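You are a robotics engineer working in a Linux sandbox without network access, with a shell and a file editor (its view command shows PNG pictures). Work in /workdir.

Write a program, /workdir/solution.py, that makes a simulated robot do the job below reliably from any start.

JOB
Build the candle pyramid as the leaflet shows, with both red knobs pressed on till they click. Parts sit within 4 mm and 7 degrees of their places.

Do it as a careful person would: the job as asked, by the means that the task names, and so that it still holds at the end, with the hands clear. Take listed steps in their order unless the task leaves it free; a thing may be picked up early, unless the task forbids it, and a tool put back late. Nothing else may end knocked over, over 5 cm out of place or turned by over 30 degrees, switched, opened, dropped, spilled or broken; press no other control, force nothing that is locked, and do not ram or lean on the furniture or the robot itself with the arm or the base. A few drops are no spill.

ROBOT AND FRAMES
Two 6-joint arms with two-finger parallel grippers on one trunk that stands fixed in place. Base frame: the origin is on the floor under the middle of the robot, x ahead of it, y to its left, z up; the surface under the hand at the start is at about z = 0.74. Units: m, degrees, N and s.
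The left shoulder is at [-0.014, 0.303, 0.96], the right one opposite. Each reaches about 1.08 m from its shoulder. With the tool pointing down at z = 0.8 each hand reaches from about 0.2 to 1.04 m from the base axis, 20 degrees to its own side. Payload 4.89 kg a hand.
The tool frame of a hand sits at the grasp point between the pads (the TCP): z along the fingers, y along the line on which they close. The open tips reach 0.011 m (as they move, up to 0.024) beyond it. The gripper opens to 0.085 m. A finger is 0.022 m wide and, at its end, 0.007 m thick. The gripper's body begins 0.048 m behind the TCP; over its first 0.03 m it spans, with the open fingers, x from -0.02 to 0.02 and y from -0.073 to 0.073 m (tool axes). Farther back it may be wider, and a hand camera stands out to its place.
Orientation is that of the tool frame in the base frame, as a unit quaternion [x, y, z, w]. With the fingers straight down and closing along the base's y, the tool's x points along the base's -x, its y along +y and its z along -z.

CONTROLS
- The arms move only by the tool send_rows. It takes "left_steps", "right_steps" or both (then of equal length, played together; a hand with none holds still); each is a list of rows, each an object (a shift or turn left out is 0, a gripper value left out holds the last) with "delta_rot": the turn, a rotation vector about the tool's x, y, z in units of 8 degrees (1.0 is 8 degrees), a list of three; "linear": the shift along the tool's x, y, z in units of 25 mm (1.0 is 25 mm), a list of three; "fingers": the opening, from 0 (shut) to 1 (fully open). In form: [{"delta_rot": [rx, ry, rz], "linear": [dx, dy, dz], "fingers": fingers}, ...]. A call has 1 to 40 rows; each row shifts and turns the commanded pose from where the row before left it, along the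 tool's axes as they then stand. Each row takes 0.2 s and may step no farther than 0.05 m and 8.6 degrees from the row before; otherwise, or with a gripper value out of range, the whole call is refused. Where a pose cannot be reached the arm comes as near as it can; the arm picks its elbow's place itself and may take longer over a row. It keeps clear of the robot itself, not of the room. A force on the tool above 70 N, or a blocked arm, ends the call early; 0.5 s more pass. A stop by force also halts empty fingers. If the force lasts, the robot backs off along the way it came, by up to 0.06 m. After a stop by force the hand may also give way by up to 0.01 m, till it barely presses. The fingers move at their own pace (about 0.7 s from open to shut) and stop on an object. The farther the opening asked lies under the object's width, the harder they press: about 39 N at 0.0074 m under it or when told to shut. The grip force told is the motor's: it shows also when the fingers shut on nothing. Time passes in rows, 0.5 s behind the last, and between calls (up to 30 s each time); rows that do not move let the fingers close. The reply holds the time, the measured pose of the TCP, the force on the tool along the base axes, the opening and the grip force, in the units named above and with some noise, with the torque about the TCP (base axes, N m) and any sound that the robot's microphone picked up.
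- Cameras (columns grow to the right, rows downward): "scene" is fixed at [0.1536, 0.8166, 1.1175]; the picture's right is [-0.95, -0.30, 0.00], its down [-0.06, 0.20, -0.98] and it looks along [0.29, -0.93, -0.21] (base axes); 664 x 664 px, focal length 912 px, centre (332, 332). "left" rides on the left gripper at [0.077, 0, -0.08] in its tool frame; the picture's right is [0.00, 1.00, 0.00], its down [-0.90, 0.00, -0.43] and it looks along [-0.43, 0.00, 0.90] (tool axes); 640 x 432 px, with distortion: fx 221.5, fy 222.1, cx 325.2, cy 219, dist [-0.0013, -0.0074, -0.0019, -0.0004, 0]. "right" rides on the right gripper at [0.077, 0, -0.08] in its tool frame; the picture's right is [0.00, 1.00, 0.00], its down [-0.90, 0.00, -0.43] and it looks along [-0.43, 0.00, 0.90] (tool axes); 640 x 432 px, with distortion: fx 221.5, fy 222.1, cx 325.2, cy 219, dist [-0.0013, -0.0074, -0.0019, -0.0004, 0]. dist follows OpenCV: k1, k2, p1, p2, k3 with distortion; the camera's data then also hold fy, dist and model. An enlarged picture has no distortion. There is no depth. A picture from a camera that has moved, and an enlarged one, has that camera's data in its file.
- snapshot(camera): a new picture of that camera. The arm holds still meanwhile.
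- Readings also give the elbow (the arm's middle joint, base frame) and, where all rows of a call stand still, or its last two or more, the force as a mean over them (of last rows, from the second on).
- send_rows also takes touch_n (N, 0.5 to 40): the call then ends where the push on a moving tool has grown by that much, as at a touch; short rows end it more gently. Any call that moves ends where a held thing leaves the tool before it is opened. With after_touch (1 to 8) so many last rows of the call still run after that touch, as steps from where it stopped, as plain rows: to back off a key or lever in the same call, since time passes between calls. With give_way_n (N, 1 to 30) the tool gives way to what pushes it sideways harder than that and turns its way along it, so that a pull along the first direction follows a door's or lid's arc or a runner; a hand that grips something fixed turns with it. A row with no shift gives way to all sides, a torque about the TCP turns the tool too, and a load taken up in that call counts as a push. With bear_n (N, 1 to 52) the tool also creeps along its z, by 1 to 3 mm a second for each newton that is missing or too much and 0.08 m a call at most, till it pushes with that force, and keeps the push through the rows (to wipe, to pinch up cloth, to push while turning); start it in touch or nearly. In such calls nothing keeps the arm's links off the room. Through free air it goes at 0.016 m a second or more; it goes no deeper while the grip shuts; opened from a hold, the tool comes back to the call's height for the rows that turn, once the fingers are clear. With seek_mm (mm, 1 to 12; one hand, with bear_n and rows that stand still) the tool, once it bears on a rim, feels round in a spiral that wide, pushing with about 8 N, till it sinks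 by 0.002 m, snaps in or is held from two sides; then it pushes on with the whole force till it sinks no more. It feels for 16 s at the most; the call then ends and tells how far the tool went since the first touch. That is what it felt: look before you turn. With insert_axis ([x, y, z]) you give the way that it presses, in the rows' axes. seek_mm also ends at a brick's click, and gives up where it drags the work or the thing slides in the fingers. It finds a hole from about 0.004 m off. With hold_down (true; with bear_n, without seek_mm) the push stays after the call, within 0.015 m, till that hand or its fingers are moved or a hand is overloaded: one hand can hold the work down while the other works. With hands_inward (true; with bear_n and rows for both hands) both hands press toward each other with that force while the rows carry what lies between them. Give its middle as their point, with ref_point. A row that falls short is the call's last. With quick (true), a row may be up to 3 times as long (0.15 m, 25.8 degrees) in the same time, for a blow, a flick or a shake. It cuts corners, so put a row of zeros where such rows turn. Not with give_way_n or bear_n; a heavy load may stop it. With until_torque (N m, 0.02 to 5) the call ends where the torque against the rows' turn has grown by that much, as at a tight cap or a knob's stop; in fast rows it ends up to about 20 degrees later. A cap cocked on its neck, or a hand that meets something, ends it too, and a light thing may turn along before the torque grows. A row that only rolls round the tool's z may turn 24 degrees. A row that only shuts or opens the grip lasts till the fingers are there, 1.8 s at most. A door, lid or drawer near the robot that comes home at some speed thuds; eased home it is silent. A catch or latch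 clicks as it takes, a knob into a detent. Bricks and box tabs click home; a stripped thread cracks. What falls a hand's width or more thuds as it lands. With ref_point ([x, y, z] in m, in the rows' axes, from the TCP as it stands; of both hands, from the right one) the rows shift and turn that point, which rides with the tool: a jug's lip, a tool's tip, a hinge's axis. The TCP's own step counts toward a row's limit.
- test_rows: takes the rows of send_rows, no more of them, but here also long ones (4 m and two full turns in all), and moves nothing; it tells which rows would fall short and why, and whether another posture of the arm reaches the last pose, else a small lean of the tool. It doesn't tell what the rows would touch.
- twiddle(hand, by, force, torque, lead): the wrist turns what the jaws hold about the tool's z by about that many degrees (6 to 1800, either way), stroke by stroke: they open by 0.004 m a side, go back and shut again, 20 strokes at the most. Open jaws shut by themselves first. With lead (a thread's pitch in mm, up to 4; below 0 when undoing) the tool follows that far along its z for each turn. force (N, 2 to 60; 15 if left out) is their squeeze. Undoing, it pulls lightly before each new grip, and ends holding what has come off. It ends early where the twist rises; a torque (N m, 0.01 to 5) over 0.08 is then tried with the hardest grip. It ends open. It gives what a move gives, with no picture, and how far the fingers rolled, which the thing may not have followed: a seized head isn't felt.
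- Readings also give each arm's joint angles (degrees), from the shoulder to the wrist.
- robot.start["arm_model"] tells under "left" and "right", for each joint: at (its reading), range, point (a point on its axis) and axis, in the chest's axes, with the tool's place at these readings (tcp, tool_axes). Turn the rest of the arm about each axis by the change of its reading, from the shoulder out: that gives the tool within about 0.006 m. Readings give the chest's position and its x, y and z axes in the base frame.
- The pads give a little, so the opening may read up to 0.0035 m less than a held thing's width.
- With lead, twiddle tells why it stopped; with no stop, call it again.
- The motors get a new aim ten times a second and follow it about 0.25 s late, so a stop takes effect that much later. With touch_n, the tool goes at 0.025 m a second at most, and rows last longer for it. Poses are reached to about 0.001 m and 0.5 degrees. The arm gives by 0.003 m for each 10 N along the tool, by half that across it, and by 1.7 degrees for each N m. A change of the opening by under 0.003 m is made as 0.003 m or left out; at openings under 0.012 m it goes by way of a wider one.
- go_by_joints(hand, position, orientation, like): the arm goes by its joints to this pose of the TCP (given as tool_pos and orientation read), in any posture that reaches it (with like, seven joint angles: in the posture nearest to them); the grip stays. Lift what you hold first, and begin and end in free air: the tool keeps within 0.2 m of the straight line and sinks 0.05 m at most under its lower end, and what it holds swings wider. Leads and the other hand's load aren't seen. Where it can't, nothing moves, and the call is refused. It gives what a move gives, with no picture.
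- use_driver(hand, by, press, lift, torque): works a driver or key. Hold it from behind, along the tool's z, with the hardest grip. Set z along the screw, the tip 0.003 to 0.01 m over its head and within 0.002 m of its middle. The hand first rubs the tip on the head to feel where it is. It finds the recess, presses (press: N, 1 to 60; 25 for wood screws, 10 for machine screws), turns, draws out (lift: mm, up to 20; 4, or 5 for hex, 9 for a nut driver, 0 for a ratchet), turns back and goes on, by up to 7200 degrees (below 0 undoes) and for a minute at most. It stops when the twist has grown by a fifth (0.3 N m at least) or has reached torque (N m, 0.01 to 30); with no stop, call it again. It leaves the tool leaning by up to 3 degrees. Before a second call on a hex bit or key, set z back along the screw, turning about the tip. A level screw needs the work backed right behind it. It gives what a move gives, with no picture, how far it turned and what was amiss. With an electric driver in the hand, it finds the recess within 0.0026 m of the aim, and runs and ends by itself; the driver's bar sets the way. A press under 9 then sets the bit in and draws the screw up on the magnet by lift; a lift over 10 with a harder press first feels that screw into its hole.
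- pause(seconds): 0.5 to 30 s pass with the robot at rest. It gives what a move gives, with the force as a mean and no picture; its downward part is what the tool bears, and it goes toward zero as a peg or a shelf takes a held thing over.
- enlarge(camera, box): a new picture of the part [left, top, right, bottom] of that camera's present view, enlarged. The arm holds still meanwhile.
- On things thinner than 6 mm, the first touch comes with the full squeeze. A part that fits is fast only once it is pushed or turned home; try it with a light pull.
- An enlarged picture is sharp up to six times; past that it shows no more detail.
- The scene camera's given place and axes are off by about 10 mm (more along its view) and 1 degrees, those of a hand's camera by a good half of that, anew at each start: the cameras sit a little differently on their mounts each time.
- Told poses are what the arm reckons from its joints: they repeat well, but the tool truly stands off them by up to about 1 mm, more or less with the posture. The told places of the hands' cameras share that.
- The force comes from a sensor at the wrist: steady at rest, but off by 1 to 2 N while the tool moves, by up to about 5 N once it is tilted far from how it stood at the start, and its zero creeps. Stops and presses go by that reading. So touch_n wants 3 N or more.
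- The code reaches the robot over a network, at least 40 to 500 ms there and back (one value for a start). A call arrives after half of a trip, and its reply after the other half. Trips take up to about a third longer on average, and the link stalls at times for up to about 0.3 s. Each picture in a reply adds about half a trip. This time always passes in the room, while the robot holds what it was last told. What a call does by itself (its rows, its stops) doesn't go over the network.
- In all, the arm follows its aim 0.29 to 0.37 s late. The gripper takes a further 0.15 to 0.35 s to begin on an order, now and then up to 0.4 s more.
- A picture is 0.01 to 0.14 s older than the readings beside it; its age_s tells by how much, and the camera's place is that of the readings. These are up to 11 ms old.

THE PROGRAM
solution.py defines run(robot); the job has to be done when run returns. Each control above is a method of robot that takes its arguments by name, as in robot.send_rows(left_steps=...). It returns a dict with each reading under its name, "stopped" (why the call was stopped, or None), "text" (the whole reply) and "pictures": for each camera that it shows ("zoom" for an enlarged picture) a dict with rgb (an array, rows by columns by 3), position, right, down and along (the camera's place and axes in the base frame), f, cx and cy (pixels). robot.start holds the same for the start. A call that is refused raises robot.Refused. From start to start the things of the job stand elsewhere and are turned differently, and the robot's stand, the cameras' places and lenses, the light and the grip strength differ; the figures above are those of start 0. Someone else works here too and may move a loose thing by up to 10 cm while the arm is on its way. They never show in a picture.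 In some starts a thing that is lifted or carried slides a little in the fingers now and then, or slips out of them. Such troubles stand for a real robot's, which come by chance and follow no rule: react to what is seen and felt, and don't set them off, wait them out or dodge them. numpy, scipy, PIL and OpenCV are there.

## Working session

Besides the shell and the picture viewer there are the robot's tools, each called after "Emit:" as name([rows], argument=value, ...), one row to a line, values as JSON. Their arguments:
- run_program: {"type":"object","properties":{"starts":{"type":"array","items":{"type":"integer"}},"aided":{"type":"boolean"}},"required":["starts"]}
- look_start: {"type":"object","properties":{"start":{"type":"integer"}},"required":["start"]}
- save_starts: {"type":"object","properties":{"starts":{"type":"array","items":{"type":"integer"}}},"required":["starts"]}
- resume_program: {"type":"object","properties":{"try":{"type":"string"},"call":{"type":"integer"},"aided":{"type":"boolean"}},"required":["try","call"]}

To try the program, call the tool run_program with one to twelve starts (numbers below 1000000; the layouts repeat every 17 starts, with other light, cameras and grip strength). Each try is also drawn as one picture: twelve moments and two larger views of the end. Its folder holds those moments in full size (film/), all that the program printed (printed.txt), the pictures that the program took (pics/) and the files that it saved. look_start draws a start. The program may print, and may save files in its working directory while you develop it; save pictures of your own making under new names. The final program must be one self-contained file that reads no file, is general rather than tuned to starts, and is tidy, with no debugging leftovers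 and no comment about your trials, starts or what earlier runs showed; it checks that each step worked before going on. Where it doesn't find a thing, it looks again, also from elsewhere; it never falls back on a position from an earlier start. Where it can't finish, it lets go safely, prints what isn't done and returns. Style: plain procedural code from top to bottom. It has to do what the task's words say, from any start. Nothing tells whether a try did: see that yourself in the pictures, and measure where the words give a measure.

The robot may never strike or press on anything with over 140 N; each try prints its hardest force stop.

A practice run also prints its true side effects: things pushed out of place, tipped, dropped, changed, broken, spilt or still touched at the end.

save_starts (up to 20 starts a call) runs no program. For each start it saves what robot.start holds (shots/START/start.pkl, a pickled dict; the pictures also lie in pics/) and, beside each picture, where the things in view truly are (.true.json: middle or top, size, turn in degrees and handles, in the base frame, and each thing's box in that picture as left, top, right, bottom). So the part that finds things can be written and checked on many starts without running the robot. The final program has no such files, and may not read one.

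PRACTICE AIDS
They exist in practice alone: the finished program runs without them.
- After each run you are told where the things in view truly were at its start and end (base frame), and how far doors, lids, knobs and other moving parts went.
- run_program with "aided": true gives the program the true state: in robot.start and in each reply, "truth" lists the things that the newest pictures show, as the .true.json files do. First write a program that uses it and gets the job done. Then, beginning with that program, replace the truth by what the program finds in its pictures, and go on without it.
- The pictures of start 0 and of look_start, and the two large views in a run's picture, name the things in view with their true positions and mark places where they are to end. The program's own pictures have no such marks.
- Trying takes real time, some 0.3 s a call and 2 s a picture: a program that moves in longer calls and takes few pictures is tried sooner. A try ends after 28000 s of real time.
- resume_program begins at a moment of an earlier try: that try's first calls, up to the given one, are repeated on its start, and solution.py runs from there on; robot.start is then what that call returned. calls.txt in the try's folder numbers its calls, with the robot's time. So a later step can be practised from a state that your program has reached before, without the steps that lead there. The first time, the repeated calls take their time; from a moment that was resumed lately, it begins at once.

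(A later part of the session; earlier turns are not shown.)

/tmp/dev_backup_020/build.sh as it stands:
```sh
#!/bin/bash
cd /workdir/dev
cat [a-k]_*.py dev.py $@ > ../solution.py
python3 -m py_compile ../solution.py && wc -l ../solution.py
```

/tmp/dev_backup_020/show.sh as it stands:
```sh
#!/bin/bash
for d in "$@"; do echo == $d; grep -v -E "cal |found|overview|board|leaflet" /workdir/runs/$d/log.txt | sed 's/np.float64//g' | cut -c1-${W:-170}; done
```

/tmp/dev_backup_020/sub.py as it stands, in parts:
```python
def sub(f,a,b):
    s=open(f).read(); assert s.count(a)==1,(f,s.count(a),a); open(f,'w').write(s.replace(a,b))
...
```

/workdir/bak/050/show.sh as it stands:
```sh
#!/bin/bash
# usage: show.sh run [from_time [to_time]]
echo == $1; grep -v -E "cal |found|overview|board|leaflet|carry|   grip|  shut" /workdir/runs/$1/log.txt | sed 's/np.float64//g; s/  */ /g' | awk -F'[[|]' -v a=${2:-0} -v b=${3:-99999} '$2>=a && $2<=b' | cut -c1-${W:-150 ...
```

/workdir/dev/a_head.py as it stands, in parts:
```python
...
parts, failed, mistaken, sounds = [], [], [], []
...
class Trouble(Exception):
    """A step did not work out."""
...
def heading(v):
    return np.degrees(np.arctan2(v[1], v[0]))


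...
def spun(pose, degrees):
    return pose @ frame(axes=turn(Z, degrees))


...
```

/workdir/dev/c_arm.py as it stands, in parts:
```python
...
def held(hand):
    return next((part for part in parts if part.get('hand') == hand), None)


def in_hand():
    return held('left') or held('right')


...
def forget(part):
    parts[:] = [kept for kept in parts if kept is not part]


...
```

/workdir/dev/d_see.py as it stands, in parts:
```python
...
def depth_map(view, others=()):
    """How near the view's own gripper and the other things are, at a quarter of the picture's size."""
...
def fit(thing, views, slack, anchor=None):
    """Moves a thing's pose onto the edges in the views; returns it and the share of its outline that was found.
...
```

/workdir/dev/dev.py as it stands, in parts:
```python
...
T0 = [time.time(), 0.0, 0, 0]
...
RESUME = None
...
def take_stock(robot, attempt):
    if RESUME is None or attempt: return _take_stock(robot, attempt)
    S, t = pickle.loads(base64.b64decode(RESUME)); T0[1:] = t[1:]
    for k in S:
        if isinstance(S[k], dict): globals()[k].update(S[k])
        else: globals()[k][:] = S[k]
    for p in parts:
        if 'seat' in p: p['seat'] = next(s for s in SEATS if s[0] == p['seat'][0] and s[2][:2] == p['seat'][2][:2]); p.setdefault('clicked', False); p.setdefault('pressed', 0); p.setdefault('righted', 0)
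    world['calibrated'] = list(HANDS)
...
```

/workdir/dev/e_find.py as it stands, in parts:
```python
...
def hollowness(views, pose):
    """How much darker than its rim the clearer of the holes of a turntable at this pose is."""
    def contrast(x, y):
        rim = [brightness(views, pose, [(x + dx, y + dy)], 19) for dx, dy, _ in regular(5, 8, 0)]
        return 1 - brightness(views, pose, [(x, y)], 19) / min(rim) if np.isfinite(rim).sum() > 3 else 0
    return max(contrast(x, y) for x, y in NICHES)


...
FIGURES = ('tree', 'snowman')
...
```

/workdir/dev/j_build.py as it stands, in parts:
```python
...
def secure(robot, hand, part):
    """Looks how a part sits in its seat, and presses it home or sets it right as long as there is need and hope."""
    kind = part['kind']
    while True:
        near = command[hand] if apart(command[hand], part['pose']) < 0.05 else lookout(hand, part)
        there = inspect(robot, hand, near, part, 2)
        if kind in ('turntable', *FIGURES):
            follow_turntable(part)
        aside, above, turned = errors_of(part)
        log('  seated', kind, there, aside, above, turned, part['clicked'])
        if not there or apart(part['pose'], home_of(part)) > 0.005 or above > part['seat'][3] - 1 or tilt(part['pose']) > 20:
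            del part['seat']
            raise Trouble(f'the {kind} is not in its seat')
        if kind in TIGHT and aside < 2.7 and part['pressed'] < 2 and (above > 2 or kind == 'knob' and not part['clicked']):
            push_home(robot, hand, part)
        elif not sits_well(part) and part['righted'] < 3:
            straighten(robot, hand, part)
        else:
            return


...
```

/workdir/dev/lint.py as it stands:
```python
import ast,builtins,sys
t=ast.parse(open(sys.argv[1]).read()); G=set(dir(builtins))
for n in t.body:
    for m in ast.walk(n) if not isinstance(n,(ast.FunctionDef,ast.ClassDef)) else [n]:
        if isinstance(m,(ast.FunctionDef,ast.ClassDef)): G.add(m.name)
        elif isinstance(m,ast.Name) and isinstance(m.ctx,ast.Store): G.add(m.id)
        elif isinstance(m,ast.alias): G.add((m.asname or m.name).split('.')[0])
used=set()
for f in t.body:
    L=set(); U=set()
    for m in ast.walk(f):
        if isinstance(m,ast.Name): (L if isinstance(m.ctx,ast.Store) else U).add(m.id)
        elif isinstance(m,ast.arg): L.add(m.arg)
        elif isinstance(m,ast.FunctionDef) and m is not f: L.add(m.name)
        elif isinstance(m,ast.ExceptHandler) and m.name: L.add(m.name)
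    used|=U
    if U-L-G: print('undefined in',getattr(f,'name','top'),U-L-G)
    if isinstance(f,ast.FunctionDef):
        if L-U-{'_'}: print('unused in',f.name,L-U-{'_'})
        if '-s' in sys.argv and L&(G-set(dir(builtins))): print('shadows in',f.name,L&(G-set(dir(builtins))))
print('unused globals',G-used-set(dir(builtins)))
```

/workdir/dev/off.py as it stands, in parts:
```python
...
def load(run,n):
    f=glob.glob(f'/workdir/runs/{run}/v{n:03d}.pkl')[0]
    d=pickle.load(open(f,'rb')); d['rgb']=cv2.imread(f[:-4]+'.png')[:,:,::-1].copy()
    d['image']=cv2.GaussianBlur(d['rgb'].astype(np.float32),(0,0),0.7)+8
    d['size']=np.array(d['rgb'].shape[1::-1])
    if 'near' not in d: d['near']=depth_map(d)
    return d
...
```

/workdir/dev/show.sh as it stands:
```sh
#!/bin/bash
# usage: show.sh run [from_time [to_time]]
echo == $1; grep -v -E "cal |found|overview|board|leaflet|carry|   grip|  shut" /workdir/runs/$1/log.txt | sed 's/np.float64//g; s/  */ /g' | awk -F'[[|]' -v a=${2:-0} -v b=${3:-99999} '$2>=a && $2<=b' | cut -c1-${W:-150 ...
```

```bash
cd /workdir/dev && cat f_plan.py g_start.py
```

```text
# ---------------------------------------------------------------- routes and grasps

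# For each kind: where along its axis it is gripped (from, best, to), its width there, how far the finger tips
# pass that point, and the height on the part under which the tips must not go (all mm).
GRIP = {'tree': (15, 18, 20, 26, 8, 8.7), 'snowman': (16, 19, 21, 25, 8, 8.7), 'candle': (35, 45, 53, 14, 12, 20),
        'pillar': (89, 98, 106, 18, 12, 20), 'spindle': (100, 118, 132, 8, 15, 30), 'turntable': (25, 30, 35, 22, 8, 20.5),
        'wheel': (27, 32, 36, 18, 7.5, 23), 'knob': (10, 11, 12, 24, 7, 3), 'beam': (6, 6, 9, 24, 4, 1.5)}
SPREAD = 0.012


def obstacles(without=None, cloth=False):
    things = [dict(kind=kind, pose=world[kind]) for kind in ('base', 'leaflet', *PLATE) if kind in world]
    things += [part for part in parts if part is not without and not part.get('hand')]
    points = [carry(thing['pose'], SKIN[thing['kind']]) for thing in things]
    return cKDTree(np.vstack(points + [world['cloth']] * cloth))


def laden_balls(hand, width):
    """The gripper, and what it holds, as balls in the tool frame."""
    balls, part = hand_balls(round(width, 3)), held(hand)
    if part:
        points = carry(part['grip'], SKIN[part['kind']][::7])
        balls = np.vstack([balls, np.column_stack([points, np.full(len(points), MM)])])
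    return balls


def gaps(hand, pose, balls, tree):
    """How far each of the balls, and of the arm's lower links, is from the table, the things on it and the wall."""
    links = posture(hand, pose)[2]
    centres, radii = np.vstack([carry(pose, balls[:, :3]), links[:, :3]]), np.r_[balls[:, 3], links[:, 3]]
    distance = np.minimum(centres[:, 2] - TABLE, radii + 0.02)
    for group, bound in ((radii < 0.012, 0.032), (radii >= 0.012, 0.08)):
        distance[group] = np.minimum(distance[group], tree.query(centres[group], distance_upper_bound=bound)[0])
    return np.minimum(distance - radii, headroom(centres, radii) + 0.02)


def ways(hand, start, goal):
    """Ways from start to goal as corner poses: the direct one, then up, across and down. A load is kept low."""
    yield [start, goal]
    path, swerves = (goal - start)[:3, 3] * [1, 1, 0], (0, 0.07, -0.07, 0.15, -0.15)
    aside = np.cross(Z, unit(path)) if np.linalg.norm(path) > 0.05 else toward(heading(start[:3, 3] - shoulder[hand]))
    options = itertools.product((0, 0.02, 0.04, 0.07, 0.1, 0.14, 0.19), swerves, swerves)
    for rise, first, last in sorted(options, key=lambda way: way[0] + (0.2 if held(hand) else 0.8) * (abs(way[1]) + abs(way[2]))):
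        a, b = (off_wall(hand, raised(pose, max(start[2, 3], goal[2, 3]) + rise - pose[2, 3])) for pose in (start, goal))
        leg = route(hand, a, b, 0.02)
        bends = [within_reach(hand, shifted(leg[k], swerve * aside)) for k, swerve in ((len(leg) // 8, first), (-1 - len(leg) // 8, last)) if swerve]
        if all(reachable(hand, bend, -0.003) for bend in bends):
            yield [start, a, *bends, b, goal]


def clear_ways(hand, goal, width):
    """Lists of poses that lead to a goal: first the mildest ways that are well clear of everything, then the narrow ones."""
    tree, balls = obstacles(cloth=True), laden_balls(hand, max(reading[hand]['width'], width or 0))
    ends, narrow = min(gaps(hand, pose, balls, tree).min() for pose in (command[hand], goal)), []
    for corners in ways(hand, command[hand], goal):
        straight_up, straight_down = (int(apart(*leg) < 0.03) for leg in (corners[:2], corners[-2:]))
        level, gap = corners[straight_up:len(corners) - straight_down] if len(corners) > 2 else corners, np.inf
        for pose in itertools.chain(level, *(route(hand, a, b, 0.012) for a, b in zip(level, level[1:]))):
            gap = min(gap, gaps(hand, pose, balls, tree).min())
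            if gap < 0.002:
                break
        if gap >= 0.002:
            legs = [route(hand, a, b) + [b] for a, b in zip(corners, corners[1:]) if not np.allclose(a, b, atol=1e-5)]
            poses = sum(legs, []) or [goal]
            if gap >= (min(0.014, ends - 0.001) if len(corners) == 2 and ends > 0.007 else 0.014):
                if held(hand) and len(corners) > 2: log('   carry', [np.round(c[:3, 3], 2).tolist() for c in corners])
                yield poses
            else:
                narrow.append((gap, poses))
    yield from (poses for _, poses in sorted(narrow, key=lambda way: -way[0]))


def fly_to_any(robot, hand, goals, width=None):
    """Goes to the first of some poses that there is a way to; tells whether there was one."""
    for goal in goals:
        for poses in itertools.islice(clear_ways(hand, goal, width), 24):
            verdict = test(robot, hand, poses)
            if 'fall short' not in verdict:
                send(robot, hand, poses, width=width, rest=1)
                return True
            if 'no clear posture' in verdict:
                break
    return False


def fly(robot, hand, goal, width=None):
    if not fly_to_any(robot, hand, [goal], width):
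        raise Trouble(f'the {hand} hand has no clear way')


def parking(hand):
    swing = np.clip(heading(world['base'][:3, 3] - shoulder[hand]) - 65 * SIDE[hand], -55, 25)
    return off_wall(hand, frame([*(shoulder[hand] + 0.33 * toward(swing))[:2], 0.98], pointing(swing)))


def park(robot, hand):
    if apart(command[hand], parking(hand)) > 0.03:
        fly(robot, hand, parking(hand))


def make_room(robot, hand):
    """Parks the other arm."""
    park(robot, other(hand))


def plain_grip(kind, slant):
    """A part's pose in the tool, when the tool is so many degrees off its axis (above zero, with the camera high)."""
    _, place, _, width, bite, lowest = GRIP[kind]
    axes = turn(Y, 180 - slant)
    corner = place - bite * abs(axes[2, 2]) - 11 * abs(axes[0, 2])
    return frame((finger_reach(width * MM) - bite * MM) * Z, axes) @ frame(-(place + max(0, lowest - corner)) * MM * Z)


def grips_for(part, seat):
    """Ways to hold a part, mildest first: a rating, its pose in the tool, its width, and where the pads may touch its axis."""
    kind, before, after, middle = part['kind'], tilt(part['pose']), tilt(seat), middle_of(part['kind'])
    low, _, high, width = np.multiply(GRIP[kind][:4], MM)
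    grips = [(0.00035 * ((before - a) ** 2 + (after - a) ** 2) + 0.004 * min(abs(a), 100), plain_grip(kind, sign * a), width, np.linspace(low * Z, high * Z, 15))
             for a in np.arange(0, 151, 7.5) for sign in ((-1, 1) if a else (1,)) if abs(after - a) < 70 and abs(before - a) < 70]
    if middle[2] < 0.035 and min(before, after) > 60:
        grips += [(1.5 + 50 * abs(x), frame([x, 0, finger_reach(2 * middle[2]) - 0.008], turn(Z, roll) @ turn(Y, 90)) @ frame(-middle),
                   2 * middle[2], middle[None]) for x in (0, 0.005, -0.005) for roll in (90, -90)]
    return sorted(grips, key=lambda grip: grip[0])


def firmness(points, width):
    """How far (mm) the best of some points in the tool's frame is inside the pads' edges."""
    return np.minimum(0.011 - abs(points[:, 0]), finger_reach(width) - points[:, 2]).max() / MM


def risk(hand, pose, width, rise, tree, cloth):
    """A rating of the way straight down to a pose with the fingers so wide open; infinite where it cannot be gone."""
    if not (reachable(hand, pose) and reachable(hand, raised(pose, rise), 0.002)):
        return np.inf
    balls = hand_balls(round(width, 3))
    (*_, roll), stretch, links = posture(hand, pose)
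    needed = np.where(np.r_[balls[:, 3], links[:, 3]] > 0.0045, 0.005, 0.0007)
    total = 25 * max(0, stretch - 0.77) + 0.01 * max(0, abs(roll) - 130)
    for height in np.arange(0, rise, 0.012):
        gap = gaps(hand, raised(pose, height), balls, tree) - needed
        if gap.min() < 0:
            return np.inf
        total += 0.03 * (np.maximum(0, 1 - gap / 0.01) ** 2).sum()
    if cloth.n:
        total += 0.05 * (cloth.query(carry(pose, balls[:, :3]), distance_upper_bound=0.045)[0] < balls[:, 3] + 0.004).sum()
    return total


def rise_for(hold, tool):
    """How far the tool has to rise for the finger tips to be well over the part that it has held at this pose."""
    tips = carry(tool, hand_balls(round(hold['width'] + SPREAD, 3))[:, :3])[:, 2].min()
    return max(0.03, carry(tool @ hold['grip'], SKIN[hold['kind']])[:, 2].max() + 0.012 - tips)


def turns_for(kind):
    """The turns about its own axis with which a part may go into its seat."""
    return np.arange(0, 360, PERIOD.get(kind, 15))


def placing_risk(hold, seat, depth, spare, tree, cloth):
    tool = seat @ inv(hold['grip'])
    if tool[2, 2] > -0.25:
        return np.inf
    return risk(hold['hand'], raised(tool, spare), hold['width'] + SPREAD, max(rise_for(hold, tool), depth + 0.015), tree, cloth)


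def choose_turn(part, seat, depth):
    """The turn with which the held part is best put into its seat."""
    tree, cloth = obstacles(), cKDTree(world['cloth'])

    def cost(turned):
        rating = placing_risk(part, spun(seat, turned), depth, 0.001, tree, cloth)
        if rating == np.inf:
            rating = 5 + placing_risk(part, spun(seat, turned), depth, 0.005, tree, cloth)
        return rating + 0.002 * posture_change(part['hand'], spun(seat, turned) @ inv(part['grip']))
    least, turned = min((cost(turned), turned) for turned in part['turned'] + turns_for(part['kind']))
    if least == np.inf:
        raise Trouble(f"the {part['kind']} cannot be put in as it lies in the fingers")
    return turned


def choose_grasp(part, seat, depth, limit=np.inf, hands=HANDS):
    """The best way to take a part so that it can be put straight into a seat: hand, grip, and where to pick it."""
    kind, pose, best = part['kind'], part['pose'], dict(cost=limit)
    tree, cloth = obstacles(part), cKDTree(world['cloth'])
    if abs(tilt(pose) - 90) > 60:
        spins = np.arange(0, 360, {'beam': 180, 'turntable': 22.5}.get(kind, 15))
    else:
        spins = heading(pose[2, :3]) + np.array([0, 12, -12, 25, -25, 180, 192, 168, 205, 155])
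    for (effort, plain, width, touched), hand in itertools.product(grips_for(part, seat), hands):
        rough, places = effort + 0.3 * (apart(command[hand], parking(hand)) < 0.03), {}
        tips = np.vstack([hand_balls(round(width + more, 3)) for more in (0, SPREAD)])
        for spin in spins:
            tool = spun(pose, spin) @ inv(plain)
            if rough > best['cost'] or tool[2, 2] > -0.4 or not reachable(hand, tool):
                continue
            for _ in range(5):
                tool = raised(tool, max(0, 0.0013 - gaps(hand, tool, tips[tips[:, 2] > finger_reach(width) - 0.011], tree).min()))
            hold = dict(kind=kind, hand=hand, grip=inv(tool) @ pose, width=width, pick=tool)
            firm, rise = firmness(carry(hold['grip'], touched), width), rise_for(hold, tool)
            cost = rough + 0.25 * max(0, 6.5 - firm) ** 2 + 0.002 * posture_change(hand, tool)
            cost += sum(0.7 for tried in failed if tried[:2] == (kind, hand) and (tried[2] * tool)[:3, :3].sum() > 2.7)
            if firm > 2 and cost < best['cost']:
                cost += risk(hand, tool, width + SPREAD, rise, tree, cloth)
            if firm <= 2 or cost >= best['cost']:
                continue
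            for turned in turns_for(kind) - spin * (kind not in PERIOD):
                key = (round(turned + spin) % 360, *np.round(hold['grip'][:3, 3], 3))
                if key not in places:
                    places[key] = placing_risk(hold, spun(seat, turned), depth, 0.001, tree, cloth)
                if cost + places[key] < best['cost']:
                    best = dict(hold, cost=cost + places[key], rise=rise, turned=turned, firm=firm)
    return best if 'hand' in best else None


def resting_places(part):
    """Poses in which a part can be laid down on a clear spot of the table, nearest to the base first."""
    kind, things = part['kind'], obstacles(part, cloth=True).data
    room = cKDTree(things[:, :2]).query(world['table'])[0] - np.linalg.norm(SKIN[kind] - middle_of(kind), axis=1).max()
    spots = sorted(world['table'][room > 0.025], key=lambda spot: np.linalg.norm(spot - world['base'][:2, 3]))
    chosen = []
    for spot in spots:
        if len(chosen) < 5 and all(np.linalg.norm(spot - earlier) > 0.07 for earlier in chosen):
            chosen.append(spot)
    slants = [RESTS[kind][0][0]] + [85] * int(kind == 'knob' and tilt(part['pose']) > 100)
    return [frame([*spot, 0], turn(Z, a)) @ resting(kind, slant, TABLE) for slant in slants for spot in chosen for a in range(0, 360, 30)]


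def choose_relay(part, seat, depth, limit):
    """A pose on the table from which a part is much easier to put into its seat, and the way to lay it there."""
    best = None, None
    for rest in resting_places(part) if choose_grasp(part, part['pose'], 0) else ():
        kept, part['pose'] = part['pose'], rest
        onward = choose_grasp(part, seat, depth, min(limit, 3.3))
        part['pose'] = kept
        plan = onward and choose_grasp(part, rest, 0, limit - onward['cost'])
        if plan:
            best, limit = (rest, plan), plan['cost'] + onward['cost'] - 0.3
            if plan['cost'] < 1.3:
                break
    return best


def strokes_for(part):
    """Shifts along the table that would bring a part farther into the open, each with its gain."""
    skin, things = carry(part['pose'], SKIN[part['kind']][::5]), obstacles(part, cloth=True).data
    low, tall = (cKDTree(things[things[:, 2] > skin[:, 2].min() + height, :2]) for height in (0.004, 0.05))
    table, middle = cKDTree(world['table']), skin.mean(0)

    def room(shift):
        near = [min(tree.query((skin + shift)[:, :2])[0].min(), most) for tree, most in ((low, 0.025), (tall, 0.06))]
        return near[0], near[0] + 0.3 * near[1] - 0.5 * table.query((middle + shift)[:2])[0] - 0.08 * np.linalg.norm(shift)
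    strokes, (gap, start) = [], room(np.zeros(3))
    for yaw in range(0, 360, 10):
        for length in np.arange(0.01, 0.13, 0.01):
            left, rating = room(length * toward(yaw))
            if left < min(gap, 0.002) + 0.02 * (length - 0.06) - 0.0005:
                break
            strokes.append((rating - start, length * toward(yaw)))
    return sorted((stroke for stroke in strokes if stroke[0] > 0 and np.linalg.norm(stroke[1]) > 0.025), key=lambda stroke: -stroke[0])


def choose_nudge(part):
    """The best way to push a part into the open with the shut finger tips: hand, first pose and shift of the tool, and of the part."""
    skin, tree, cloth = carry(part['pose'], SKIN[part['kind']]), obstacles(part), cKDTree(world['cloth'])
    whole, axis, best = obstacles(), carry(part['pose'], np.outer((1, 0.05, 1.95), middle_of(part['kind']))), (np.inf, None)
    for gain, shift in strokes_for(part):
        way = unit(shift)
        for aim in axis[axis @ way <= axis[0] @ way]:
            ahead = skin[abs((skin - aim) @ np.cross(Z, way)) < 0.006]
            back, floor = ((aim - ahead) @ way).max() + 0.016, skin[:, 2].min() + 0.002
            for hand, (lean, yaw), roll in itertools.product(HANDS, [(0, 0)] + [(25, a) for a in range(0, 360, 60)], range(0, 360, 90)):
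                cost = -100 * gain + 0.02 * lean + 0.8 * (abs(way @ part['pose'][:3, 2]) < 0.9 and aim @ way < axis[0] @ way)
                tool = frame(aim - back * way, turn(toward(yaw), lean) @ pointing(heading(way), 0, roll)) @ frame(-finger_reach(0) * Z)
                lowest = carry(tool, hand_balls(0.0)[:, :3])[:, 2].min()
                for height in np.arange(floor, ahead[:, 2].max() - 0.004, 0.004) if cost < best[0] and reachable(hand, tool) else ():
                    first, stroke = raised(tool, height - lowest), shift + 0.008 * way
                    total = cost + 80 * (height - floor) + risk(hand, first, 0, 0.04, whole, cloth)
                    for share in np.linspace(1, 0.1, 7):
                        total += risk(hand, shifted(first, share * stroke), 0, 0.04, tree, cloth) / 7 if total < best[0] else 0
                    best = min(best, (total, (hand, first, stroke, shift)), key=lambda option: option[0])
    return best[1]


def posture_change(hand, pose):
    return abs(posture(hand, pose)[0] - posture(hand, command[hand])[0])[1:].sum()


# ---------------------------------------------------------------- getting the lie of the table

def wake(robot):
    note(robot.start)
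    for store in (parts, failed, mistaken, world, *offsets.values()):
        store.clear()
    world.update(cloth=np.zeros((0, 3)), calibrated=[])
    for hand in HANDS:
        command[hand], mount[hand] = reading[hand]['pose'], CAMERA
        picture = robot.start['pictures'][hand]
        lens[hand] = dict(f=picture['f'], centre=np.array([picture['cx'], picture['cy']]), size=np.array(picture['rgb'].shape[1::-1]))
        table_colour[hand] = np.float32([4.93, 0.10, 0.14])
        shoulder[hand] = np.add(robot.start['chest position'], robot.start['arm_model'][hand]['point'][0])


def seek_base(robot):
    """Looks for the base from where the hands are, and then from high over each side of the table."""
    for swing, hand in itertools.product((None, 0, 25, -25), HANDS):
        if swing is not None:
            yaw = SIDE[hand] * swing
            fly(robot, hand, frame(shoulder[hand] + 0.4 * toward(yaw) + 0.15 * Z, pointing(yaw, 20)))
        pose = find_base([look(robot, hand)])
        if pose is not None:
            return spun(pose, 180 * (pose[:3, 1] @ pose[:3, 3] < 0))
        if swing is not None:
            fly(robot, hand, frame(shoulder[hand] + 0.4 * X + 0.15 * Z, pointing(0)))
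    raise Trouble('the base was not found')


def round_base(robot, hand, sides):
    """Goes to these sides of the base in turn, and gives an enlarged view of it and of what is built from each."""
    middle, things = world['base'][:3, 3], [slabs()[0], *built()]
    points = np.vstack([carry(thing['pose'], SKIN[thing['kind']][::20]) for thing in things])
    yaw = heading(middle - shoulder[hand]) - 9 * SIDE[hand]
    for roll, lean, distance, aside in sides:
        poses = [aimed(middle + aside * toward(yaw + 90), distance + extra, pointing(yaw, lean + more, roll))
                 for more in (0, 10, 20, 30, 40) for extra in (0, 0.04, 0.08, 0.12)]
        poses = [pose for pose in poses if reachable(hand, pose, 0.01) and pose[2, 3] > max(0.925, points[:, 2].max() + 0.05)]
        if fly_to_any(robot, hand, poses[:9:4]):
            yield look(robot, hand, points, margin=0.03)


def calibrate(robot, hand):
    """Looks at the base from several sides and works out how the camera really sits on the hand."""
    seen, sides = [], ((0, 25, 0.34, 0), (-80, 0, 0.27, 0), (-150, 0, 0.30, 0), (0, 0, 0.24, 0.08), (0, 0, 0.24, -0.08),
                       (0, -15, 0.24, 0), (80, 0, 0.27, 0), (150, 10, 0.30, 0))
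    for view in round_base(robot, hand, sides):
        pose = find_base([view])
        pose, share = (None, 0) if pose is None else fit(dict(kind='base', pose=pose), [view], (1, 1, 2, 0.7, 0.7, 0.3))
        if share > 0.5:
            world['base'] = pose
            seen.append((view['told'], inv(view['camera']) @ pose))
            learn_table_colour(hand, [view])
    level = frame([*world['base'][:2, 3], BASE], turn(Z, heading(world['base'][:3, 0])))

    def misfit(x):
        base = nudged(level, np.r_[x[6:9], 0, 0, x[9]])
        errors = [inv(base) @ np.mean(offsets[hand], 0) @ told @ nudged(CAMERA, x[:6]) @ local for told, local in seen]
        errors = [np.r_[e[:3, 3] / 0.00015, Rotation.from_matrix(e[:3, :3]).as_rotvec(degrees=True) / [0.12, 0.12, 0.06]] for e in errors]
        return np.r_[np.ravel(errors), x[:3] / 0.007, x[3:6] / 0.01, x[8] / 0.0005]
    while len(seen) >= 4:
        result = least_squares(misfit, np.zeros(10), loss='soft_l1', f_scale=2, x_scale='jac')
        errors = np.sqrt(np.mean(result.fun[:-7].reshape(-1, 6) ** 2, axis=1))
        log('mount', hand, len(seen), result.x[:3] / MM, np.degrees(result.x[3:6]), world['base'][:3, 3], heading(world['base'][:3, 0]), errors)
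        if errors.max() < 5:
            mount[hand], world['base'] = nudged(CAMERA, result.x[:6]), nudged(level, np.r_[result.x[6:9], 0, 0, result.x[9]])
            world['calibrated'].append(hand)
            return
        del seen[errors.argmax()]
    raise Trouble(f'the views of the {hand} camera do not agree on where the base is')


def overview(robot, hand, attempt):
    """Whole pictures from above this hand's side of the base, from other places at each attempt."""
    middle, views = world['base'][:3, 3], []
    for angle, far, lean in ((0, 0.06, 0), (30, 0.28, 12), (80, 0.32, 4), (125, 0.26, -8)):
        spot = middle + far * toward(heading(-middle) + SIDE[hand] * angle) + min(attempt, 1) * 0.07 * toward(137 * attempt)
        yaw = heading(spot - shoulder[hand]) - 10 * SIDE[hand]
        poses = [frame([*(spot - pull * toward(yaw))[:2], 1.05], pointing(yaw, lean + 100 * pull)) for pull in (0, 0.04, 0.08, 0.12, 0.16)]
        if fly_to_any(robot, hand, [pose for pose in poses if reachable(hand, pose, 0.01)]):
            views.append(look(robot, hand))
            if 'back' not in world:
                find_boards(views)
    return views


def survey(robot, attempt):
    """Finds the base and makes sure of the cameras; gives views of the whole table."""
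    views = []
    if len(world['calibrated']) < 2:
        world['base'] = seek_base(robot)
    for hand in ('right', 'left'):
        make_room(robot, hand)
        if hand not in world['calibrated']:
            calibrate(robot, hand)
        seen = overview(robot, hand, attempt)
        log('overview', hand, [v['n'] for v in seen])
        views += seen
    pose = find_base(views)
    if pose is None:
        raise Trouble('the base was not found')
    if apart(pose, world['base']) > 0.002 or angle_between(pose[:3, 0], world['base'][:3, 0]) > 1:
        move_base(frame([*pose[:2, 3], BASE], turn(Z, heading(pose[:3, 0]))))
    for hand in HANDS:
        learn_table_colour(hand, [view for view in views if view['hand'] == hand])
    return views
```

```bash
cd /workdir/dev && W=170 ./show.sh ../runs/056_start309 | tail -40; ls -t /tmp/*.py | head; ls -t t*.py | head -5
```

```text
[341|239] review [51, 52, 53] 0.97 [-0.51 0.11 -0.92]
[341|239] review tree 0.08 [5.27 0.04 1.13]
[345|245] inspect tree [54, 55] share 0.05 moved [-3.56 -1.5 0.13] at [0.77 0.06 0.76] tilt 0.92
[349|251] near 0.23 [(0.16, 119), (0.16, 19), (0.13, 31), (0.12, 130), (0.12, 104)]
[349|251] again tree [56, 57] share 0.09 moved [-3. -5.78 0.09] tilt 0.53
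[349|251] seated tree False 0.65 -0.09 0.36 False
[349|251] review turntable 0.72 [ 0.48 0.03 16.24]
[360|257] inspect turntable [58, 59] share 0.72 moved [ 0.89 0.5 -0.79] at [0.75 0.04 0.75] tilt 0.26
[360|257] seated turntable True 0.3 -0.92 26.24 False
[375|267] lower [ 0.26 0.05 -0.28] [-1.3 0.5 6.3] False []
[384|276] inspect turntable [61, 62] share 0.85 moved [ 0.12 0.03 -0.65] at [0.75 0.04 0.75] tilt 0.17
[384|276] seated turntable True 0.11 -0.65 22.23 False
[399|286] lower [-0.13 0.05 -0.3 ] [-1.5 0.5 6.2] False []
[407|295] inspect turntable [64, 65] share 0.8 moved [ 0.17 0.22 -0.75] at [0.75 0.04 0.75] tilt 0.17
[407|295] seated turntable True 0.22 -0.75 22.21 False
[422|305] lower [-0.67 0.37 -0.3 ] [-2. 0.3 6.3] False []
[433|315] inspect turntable [67, 68] share 0.84 moved [-0.33 0.27 -0.71] at [0.75 0.04 0.75] tilt 0.25
[433|315] seated turntable True 0.4 -0.71 22.44 False
[433|315] ranked [0.44, 0.36, 0.35]
[433|315] near 0.57 [(0.42, 80), (0.41, 97), (0.39, 103), (0.38, 119), (0.38, 35)]
[433|315] ranked [0.32, 0.29, 0.31]
[433|315] near 0.44 [(0.63, 2), (0.6, 19), (0.52, 30), (0.46, 39), (0.38, 132)]
[433|315] tree (0, 33, 12) left ('slant', (82.5), 'firm', (7.9), 'cost', (2.86)) relay
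[470|322] inspect tree [69, 70] share 0.14 moved [ 4.93 3.24 -1.03] at [0.76 0.32 0.76] tilt 78.67
[476|328] near 0.83 [(0.89, 99), (0.88, 100), (0.29, 107), (0.28, 40), (0.25, 84)]
[476|328] again tree [71, 72] share 0.89 moved [ 44.69 -84.58 -2.38] tilt 99.45
[476|328] tree (0, 33, 12) left None 
[476|328] TROUBLE the tree cannot be taken
[538|355] find base 0.86 0.87 [0.75 0.04 0.76] -40.92
[550|364] review [80, 81, 82] 0.97 [ 0.1 0.01 -0.01]
[550|364] review turntable 0.91 [ 0.49 0.03 22.33]
[557|370] inspect turntable [83, 84] share 0.67 moved [-0.3 0.29 0.67] at [0.75 0.04 0.75] tilt 0.23
[557|370] seated turntable True 0.87 -0.04 22.25 False
[557|370] ranked [0.34, 0.31, 0.37]
[557|370] near 0.55 [(0.67, 1), (0.54, 12), (0.47, 34), (0.45, 138), (0.42, 45)]
[557|370] tree (0, 33, 12) left None 
[592|376] inspect tree [85, 86] share 0.79 moved [ 8.72 -3.04 -1.01] at [0.8 0.23 0.76] tilt 99.43
[592|376] tree (0, 33, 12) left None 
[592|376] TROUBLE the tree cannot be taken
[592|376] real 521.23
/tmp/t.py
/tmp/e.py
/tmp/resume.py
/tmp/x.py
/tmp/exp.py
/tmp/c.py
/tmp/common.py
/tmp/peek.py
/tmp/solution_021.py
t51.py
t50.py
t46.py
t45.py
t44.py
```

```bash
cd /workdir/dev && cat /tmp/t.py; cat a_head.py | sed -n 1,104p | grep -v '^$' | head -90
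```

```text
from t51 import *
import off,re
LOG=[]; off.log=lambda *a: LOG.append(a)
part,seat=getcase(5); ims=[]
for ns in ((128,129),(143,144),(157,158),(186,187)):
    t=time.time(); V=[load('050_start308',n) for n in ns]; f,s=find_near(V[0]['thing'],V); print(round(s,2),round(tilt(f['pose'])),round(heading(f['pose'][:3,2])),carry(f['pose'],middle_of('knob')),LOG[-1][2],round(time.time()-t))
"""Build the candle pyramid: turntable, figures, candles, pillars, spindle, beam, knobs, vane wheel.
Poses are 4 x 4 matrices in the base frame, in metres; shapes are given in millimetres. A part's
frame lies in the middle of its lower end, with z along its axis.
"""
import functools
import itertools
import cv2
import numpy as np
from scipy import ndimage
from scipy.optimize import least_squares
from scipy.spatial import cKDTree
from scipy.spatial.distance import cdist
from scipy.spatial.transform import Rotation
MM = 0.001
X, Y, Z = np.eye(3)
HANDS = ('left', 'right')
SIDE = {'left': -1, 'right': 1}
TABLE, BOARD, BASE = 0.740, 0.758, 0.760
RED, GREEN, ORANGE, WHITE, BLACK, PALE, BRASS, BARE = range(8)
command, reading, shoulder, lens, mount, table_colour, world = {}, {}, {}, {}, {}, {}, {}
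parts, failed, mistaken, sounds = [], [], [], []
offsets = {hand: [] for hand in HANDS}
class Trouble(Exception):
    """A step did not work out."""
# ---------------------------------------------------------------- geometry
def unit(v):
    v = np.asarray(v, float)
    return v / np.maximum(np.linalg.norm(v, axis=-1, keepdims=True), 1e-12)
def turn(axis, degrees):
    x, y, z = unit(axis)
    cross, a = np.array([[0, -z, y], [z, 0, -x], [-y, x, 0]]), np.radians(degrees)
    return np.eye(3) + np.sin(a) * cross + (1 - np.cos(a)) * cross @ cross
def frame(position=(0, 0, 0), axes=np.eye(3)):
    pose = np.eye(4)
    pose[:3, :3], pose[:3, 3] = axes, position
    return pose
def shifted(pose, shift):
    return frame(pose[:3, 3] + shift, pose[:3, :3])
def nudged(pose, step):
    return pose @ frame(step[:3], Rotation.from_rotvec(step[3:]).as_matrix())
def inv(pose):
    return frame(-pose[:3, :3].T @ pose[:3, 3], pose[:3, :3].T)
def carry(pose, points):
    return np.asarray(points, float) @ pose[:3, :3].T + pose[:3, 3]
def heading(v):
    return np.degrees(np.arctan2(v[1], v[0]))
def toward(degrees):
    return np.array([np.cos(np.radians(degrees)), np.sin(np.radians(degrees)), 0])
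def wrap(angle, period=360):
    return (angle + period / 2) % period - period / 2
def angle_between(a, b):
    return np.degrees(np.arccos(np.clip(unit(a) @ unit(b), -1, 1)))
def raised(pose, height):
    return shifted(pose, height * Z)
def spun(pose, degrees):
    return pose @ frame(axes=turn(Z, degrees))
def tilt(pose):
    return angle_between(pose[:3, 2], Z)
def apart(a, b):
    """Distance between two poses, seen from above."""
    return np.linalg.norm((a - b)[:2, 3])
def pointing(yaw, lean=0.0, roll=0.0):
    """Tool axes with the fingers down, leaning toward the heading yaw; the camera is behind them at roll 0."""
    return turn(Z, yaw) @ np.diag([-1.0, 1, -1]) @ turn(Y, -lean) @ turn(Z, roll)
```

```bash
cd /workdir/dev && cat > /tmp/t.py <<'E'
from off import *
run='056_start309'
for ns in ((58,59),(64,65),(83,84)):
    V=[load(run,n) for n in ns]; th=V[0]['thing']
    print([ (p['kind'],p['pose'][:3,3].round(3), 'seat' in p) for p in V[0]['parts'] if p['kind'] in FIGURES])
    pose=fit(th,V,(2,2,0.7,1,1,4))[0]
    for mode in ('asis','bare'):
        W=V if mode=='asis' else [dict(v,near=depth_map(v)) for v in V]
        h=[(round(hollowness(W,spun(pose,a)),2),a) for a in range(-90,90,2)]
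        print(ns,mode,sorted(h)[::-1][:5], 'yaw',heading(pose[:3,0]))
E
PYTHONPATH=.:$PYTHONPATH python3 /tmp/t.py; grep -n "NICHES\|'turntable'" b_shapes.py
```

```text
[('tree', array([0.771, 0.06 , 0.763]), False), ('snowman', array([0.73 , 0.01 , 0.764]), False)]
(58, 59) asis [(0, 48), (0, 46), (0, 44), (0, 42), (0, 40)] yaw -44.60947167044314
(58, 59) bare [(np.float32(0.71), 2), (np.float32(0.7), 4), (np.float32(0.67), 0), (np.float32(0.63), -2), (np.float32(0.58), -4)] yaw -44.60947167044314
[('tree', array([0.771, 0.06 , 0.763]), False), ('snowman', array([0.73 , 0.01 , 0.764]), False)]
(64, 65) asis [(np.float32(0.02), 34), (np.float32(0.02), 32), (np.float32(0.0), 36), (0, 28), (0, 26)] yaw -40.860504089314155
(64, 65) bare [(np.float32(0.76), 2), (np.float32(0.75), 0), (np.float32(0.72), -2), (np.float32(0.69), 4), (np.float32(0.67), -4)] yaw -40.860504089314155
[('tree', array([0.803, 0.23 , 0.755]), False), ('snowman', array([0.729, 0.011, 0.763]), False)]
(83, 84) asis [(np.float32(0.75), 4), (np.float32(0.73), 2), (np.float32(0.68), 0), (np.float32(0.63), -2), (np.float32(0.58), -4)] yaw -18.682028062421864
(83, 84) bare [(np.float32(0.75), 4), (np.float32(0.73), 2), (np.float32(0.68), 0), (np.float32(0.63), -2), (np.float32(0.58), -4)] yaw -18.682028062421864
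81:NICHES = [(0, 33), (0, -33)]
91:    'turntable': [(8.6, 0), (10, 2), (10, 11), (50.5, 11), (50.5, 19), (11, 19), (11, 38), (10, 39)],
114:    if kind == 'turntable':
117:        disc = np.vstack([top[~facing(top, eye)], low[facing(low, eye)], *[circle(x, y, 19, 4.4) for x, y in NICHES]])
```

```bash
cd /workdir/dev && cat > /tmp/e.py <<'E'
from sub import *
sub('j_build.py',"""            del part['seat']
            raise Trouble(f'the {kind} is not in its seat')""","""            del part['seat']
            parts[:] = [thing for thing in parts if there or thing is not part]
            raise Trouble(f'the {kind} is not in its seat')""")
sub('dev.py',"""    S, t = pickle.loads(base64.b64decode(RESUME)); T0[1:] = t[1:]""","""    S, t = min((pickle.loads(base64.b64decode(r)) for r in RESUME), key=lambda s: abs(s[1][1] - robot.start['time']) + 1000 * np.abs(s[0]['reading']['left']['pose'][:3, 3] - robot.start['left_tool_pos']).sum() + 1000 * np.abs(s[0]['reading']['right']['pose'][:3, 3] - robot.start['right_tool_pos']).sum()); T0[1:] = t[1:]""")
E
PYTHONPATH=. python3 /tmp/e.py
cat > resume.sh <<'E'
#!/bin/bash
# usage: resume.sh run:call [run:call ...] [extra.py]
cd /workdir/dev
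python3 - "$@" > /tmp/resume.py <<'P'
import base64,sys
print('RESUME =',[base64.b64encode(open('/workdir/runs/%s/state%s.pkl'%tuple(a.split(':')),'rb').read()).decode() for a in sys.argv[1:] if ':' in a])
for a in sys.argv[1:]:
    if ':' not in a: print(open(a).read())
P
./build.sh /tmp/resume.py
E
grep -n "in_hand" *.py | grep -E "^[a-k]_"; cat c_arm.py | sed -n 60,175p; ls ../runs/054_start307/state* ../runs/055_start309/state* ../runs/056_start309/state* ../runs/050_start308/state*
```

```text
c_arm.py:60:def in_hand():
def in_hand():
    return held('left') or held('right')


def built(*kinds):
    return [part for part in parts if 'seat' in part and part['kind'] in (kinds or [part['kind']])]


def move_base(pose):
    for part in built():
        part['pose'] = pose @ inv(world['base']) @ part['pose']
    world['base'] = pose


def forget(part):
    parts[:] = [kept for kept in parts if kept is not part]


def note(reply):
    sounds.extend(line for line in reply['text'].splitlines() if line.startswith('heard'))
    if any('thud' in line for line in reply['text'].splitlines() if line.startswith('heard')):
        world['thud'] = True
    for hand in HANDS:
        axes = Rotation.from_quat(reply[hand + '_orientation']).as_matrix()
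        reading[hand] = dict(pose=frame(reply[hand + '_tool_pos'], axes), width=reply[hand + '_gripper_width'],
                             squeeze=reply[hand + '_gripper_force'], force=np.array(reply[hand + '_contact_force']))
        if held(hand):
            held(hand)['pose'] = reading[hand]['pose'] @ held(hand)['grip']
    return reply


def within_reach(hand, pose):
    """The pose, drawn toward the shoulder as far as the arm needs."""
    excess = posture(hand, pose)[1] - 0.811
    return shifted(pose, 1.2 * excess * unit((shoulder[hand] - pose[:3, 3]) * [1, 1, 0])) if excess > 0 else pose


def off_wall(hand, pose):
    """The pose, drawn back from the wall and its shelf as far as the arm needs."""
    pose = within_reach(hand, pose)
    balls = np.vstack([np.column_stack([carry(pose, BULK[:, :3]), BULK[:, 3]]), posture(hand, pose)[2]])
    lack = -headroom(balls[:, :3], balls[:, 3]).min()
    return within_reach(hand, shifted(pose, -lack * world['back'][:3, 0])) if lack > 0 else pose


def route(hand, start, goal, step=0.04):
    """Poses from start to goal, on an arc round the shoulder and with the wrist's joints turning evenly."""
    def coordinates(pose):
        out = pose[:3, 3] - shoulder[hand]
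        return np.r_[np.hypot(out[0], out[1]), heading(out), out[2], posture(hand, pose)[0]]
    a, b = coordinates(start), coordinates(goal)
    n = int(np.linalg.norm((goal - start)[:3, 3]) / step) + 1
    while True:
        poses = [frame(shoulder[hand] + c[0] * toward(c[1]) + c[2] * Z, posture_axes(hand, c[3:])) for c in np.linspace(a, b, n + 1)[1:]]
        poses = [within_reach(hand, pose) for pose in poses]
        excess = max(max(np.arccos(min(1, ((p * q)[:3, :3].sum() - 1) / 2)) / np.radians(8.4), np.linalg.norm((p - q)[:3, 3]) / 0.048)
                     for p, q in zip([within_reach(hand, start)] + poses, poses))
        if excess < 1:
            return poses
        n = max(n + 1, int(n * excess))


def rows_for(hand, poses):
    steps = [inv(last) @ pose for last, pose in zip([command[hand], *poses], poses)]
    return [{'linear': (step[:3, 3] / 0.025).tolist(),
             'delta_rot': (Rotation.from_matrix(step[:3, :3]).as_rotvec(degrees=True) / 8).tolist()} for step in steps]


def test(robot, hand, poses):
    """What the robot says to taking the arm through these poses."""
    stride = len(poses) // 40 + 1
    reply = robot.test_rows(**{hand + '_steps': rows_for(hand, poses[::-stride][::-1])})
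    if 'fall short' in reply['text']: log('   test', reply['text'], poses[-1][:3, 3], posture(hand, poses[-1])[:2])
    return reply['text']


def send(robot, hand, poses, width=None, rest=0, **options):
    """Runs the tool through the poses, then through so many rows of rest; tells whether a touch ended it."""
    poses = (poses or [command[hand]]) + (poses or [command[hand]])[-1:] * rest
    for first in range(0, len(poses), 40):
        rows = rows_for(hand, poses[first:first + 40])
        if width is not None and not first:
            rows[0]['fingers'] = min(1.0, width / 0.085)
        reply = note(robot.send_rows(**{hand + '_steps': rows}, **options))
        goal, part = poses[first + len(rows) - 1], held(hand)
        astray = 'short' in reply['text'] or not options and np.linalg.norm((goal - reading[hand]['pose'])[:3, 3]) > 0.01
        command[hand] = reading[hand]['pose'] if reply['stopped'] or astray else goal
        if astray: log('   astray', (goal - reading[hand]['pose'])[:3, 3] / MM, reply['stopped'])
        if part and (reading[hand]['width'] < 0.003 or 'left the tool' in reply['text']):
            log('   lost', reply['stopped'], reading[hand]['width'], part['pose'][:3, 3], sounds)
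            forget(part)
            raise Trouble(f"the {part['kind']} slipped out of the fingers")
        if reply['stopped'] and options:
            return True
        if reply['stopped'] or astray:
            raise Trouble(f"the {hand} arm did not get there: {reply['stopped']}")
    return False


def go(robot, hand, goal, step=0.04, **options):
    return send(robot, hand, route(hand, command[hand], goal, step), **options)


def settle(robot, hand, goal):
    """Brings the tool to a pose near by, till the readings agree with it."""
    go(robot, hand, goal, step=0.02, rest=2)
    for _ in range(2):
        if apart(goal, reading[hand]['pose']) < 0.5 * MM:
            break
        command[hand] = shifted(goal, 0.75 * (reading[hand]['pose'] - goal)[:3, 3])
        go(robot, hand, goal, rest=2)


def set_fingers(robot, hand, width):
    send(robot, hand, [], width=width, rest=1)
    return reading[hand]['width']
../runs/050_start308/state118.pkl
../runs/050_start308/state190.pkl
../runs/050_start308/state245.pkl
../runs/050_start308/state298.pkl
../runs/050_start308/state352.pkl
../runs/050_start308/state403.pkl
../runs/050_start308/state455.pkl
../runs/050_start308/state506.pkl
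../runs/050_start308/state557.pkl
../runs/050_start308/state606.pkl
../runs/050_start308/state664.pkl
../runs/050_start308/state716.pkl
../runs/050_start308/state76.pkl
../runs/050_start308/state767.pkl
../runs/050_start308/state814.pkl
../runs/050_start308/state864.pkl
../runs/050_start308/state912.pkl
../runs/054_start307/state112.pkl
../runs/054_start307/state175.pkl
../runs/054_start307/state216.pkl
../runs/054_start307/state260.pkl
../runs/055_start309/state113.pkl
../runs/055_start309/state339.pkl
../runs/055_start309/state387.pkl
../runs/055_start309/state429.pkl
../runs/055_start309/state470.pkl
../runs/056_start309/state113.pkl
../runs/056_start309/state160.pkl
../runs/056_start309/state315.pkl
../runs/056_start309/state370.pkl
```

```bash
cd /workdir/dev && cat > /tmp/e.py <<'E'
from sub import *
sub('j_build.py',"""            parts[:] = [thing for thing in parts if there or thing is not part]
""","""            if not there:
                forget(part)
""")
sub('c_arm.py',"""def in_hand():
    return held('left') or held('right')


""","")
E
PYTHONPATH=. python3 /tmp/e.py; grep -n "in_hand" [a-k]_*.py dev.py; ./resume.sh 054_start307:175 055_start309:339 056_start309:315 && python3 lint.py ../solution.py
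```

```text
2024 ../solution.py
unused globals {'os'}
```

Emit:
resume_program(try="054_start307", call=175)

```text
start 307: the program ran to its end; ended at 1284 s after 780 calls; force stops 0; side effects: none; picture: runs/058_start307/film.png
truly, at the start (base frame, m): pyramid base middle [0.639, 0.068, 0.751], turned -53.0 degrees; thin candle middle [0.429, 0.209, 0.778], turned -45.0 degrees; thin candle middle [0.478, 0.159, 0.778], turned -45.0 degrees; thin candle middle [0.469, 0.248, 0.778], turned -45.0 degrees; thin candle middle [0.518, 0.198, 0.778], turned -45.0 degrees; turned pillar middle [0.492, 0.306, 0.814], turned -45.0 degrees; turned pillar middle [0.576, 0.22, 0.814], turned -45.0 degrees; wooden tree middle [0.388, 0.169, 0.778], turned -45.0 degrees; wooden snowman middle [0.437, 0.119, 0.777], turned -45.0 degrees; thin spindle middle [0.534, 0.263, 0.817], turned -45.0 degrees; white turntable middle [0.772, -0.127, 0.767], turned -48.0 degrees; green beam middle [0.737, -0.213, 0.764], turned -48.0 degrees; vane wheel middle [0.968, -0.19, 0.778], turned -121.0 degrees; round knob middle [0.816, -0.229, 0.768], turned 132.0 degrees; round knob middle [0.816, -0.311, 0.768], turned -80.0 degrees; green t-shirt middle [0.614, 0.416, 0.775], its own corners (two of the hem, then the upper outer ends) [[0.56, 0.332, 0.742], [0.634, 0.386, 0.741], [0.715, 0.417, 0.741], [0.521, 0.461, 0.741]], the middle of its top edge [0.655, 0.512, 0.748], 22% lying open
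truly, at the end (base frame, m): pyramid base middle [0.638, 0.068, 0.751], turned -53.0 degrees; thin candle middle [0.648, 0.14, 0.781], turned -42.0 degrees; thin candle middle [0.71, 0.058, 0.781], turned -65.0 degrees; thin candle middle [0.567, 0.078, 0.781], turned -57.0 degrees; thin candle middle [0.628, -0.003, 0.781], turned -44.0 degrees; turned pillar middle [0.681, 0.013, 0.816], turned -56.0 degrees; turned pillar middle [0.597, 0.124, 0.816], turned -42.0 degrees; wooden tree middle [0.612, 0.048, 0.791], turned 79.0 degrees; wooden snowman middle [0.664, 0.088, 0.791], turned -46.0 degrees; thin spindle middle [0.638, 0.068, 0.841], turned -95.0 degrees; white turntable middle [0.638, 0.068, 0.771], turned -52.0 degrees; green beam middle [0.639, 0.068, 0.866], turned -53.0 degrees; vane wheel middle [0.638, 0.068, 0.917], turned -89.0 degrees; round knob middle [0.597, 0.124, 0.883], turned 158.0 degrees; round knob middle [0.681, 0.013, 0.883], turned -58.0 degrees; green t-shirt middle [0.614, 0.416, 0.775], its own corners (two of the hem, then the upper outer ends) [[0.56, 0.332, 0.742], [0.634, 0.386, 0.741], [0.715, 0.417, 0.741], [0.521, 0.461, 0.741]], the middle of its top edge [0.655, 0.512, 0.748], 22% lying open
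Setback: the knob is not where it was.
The pyramid is built.
```

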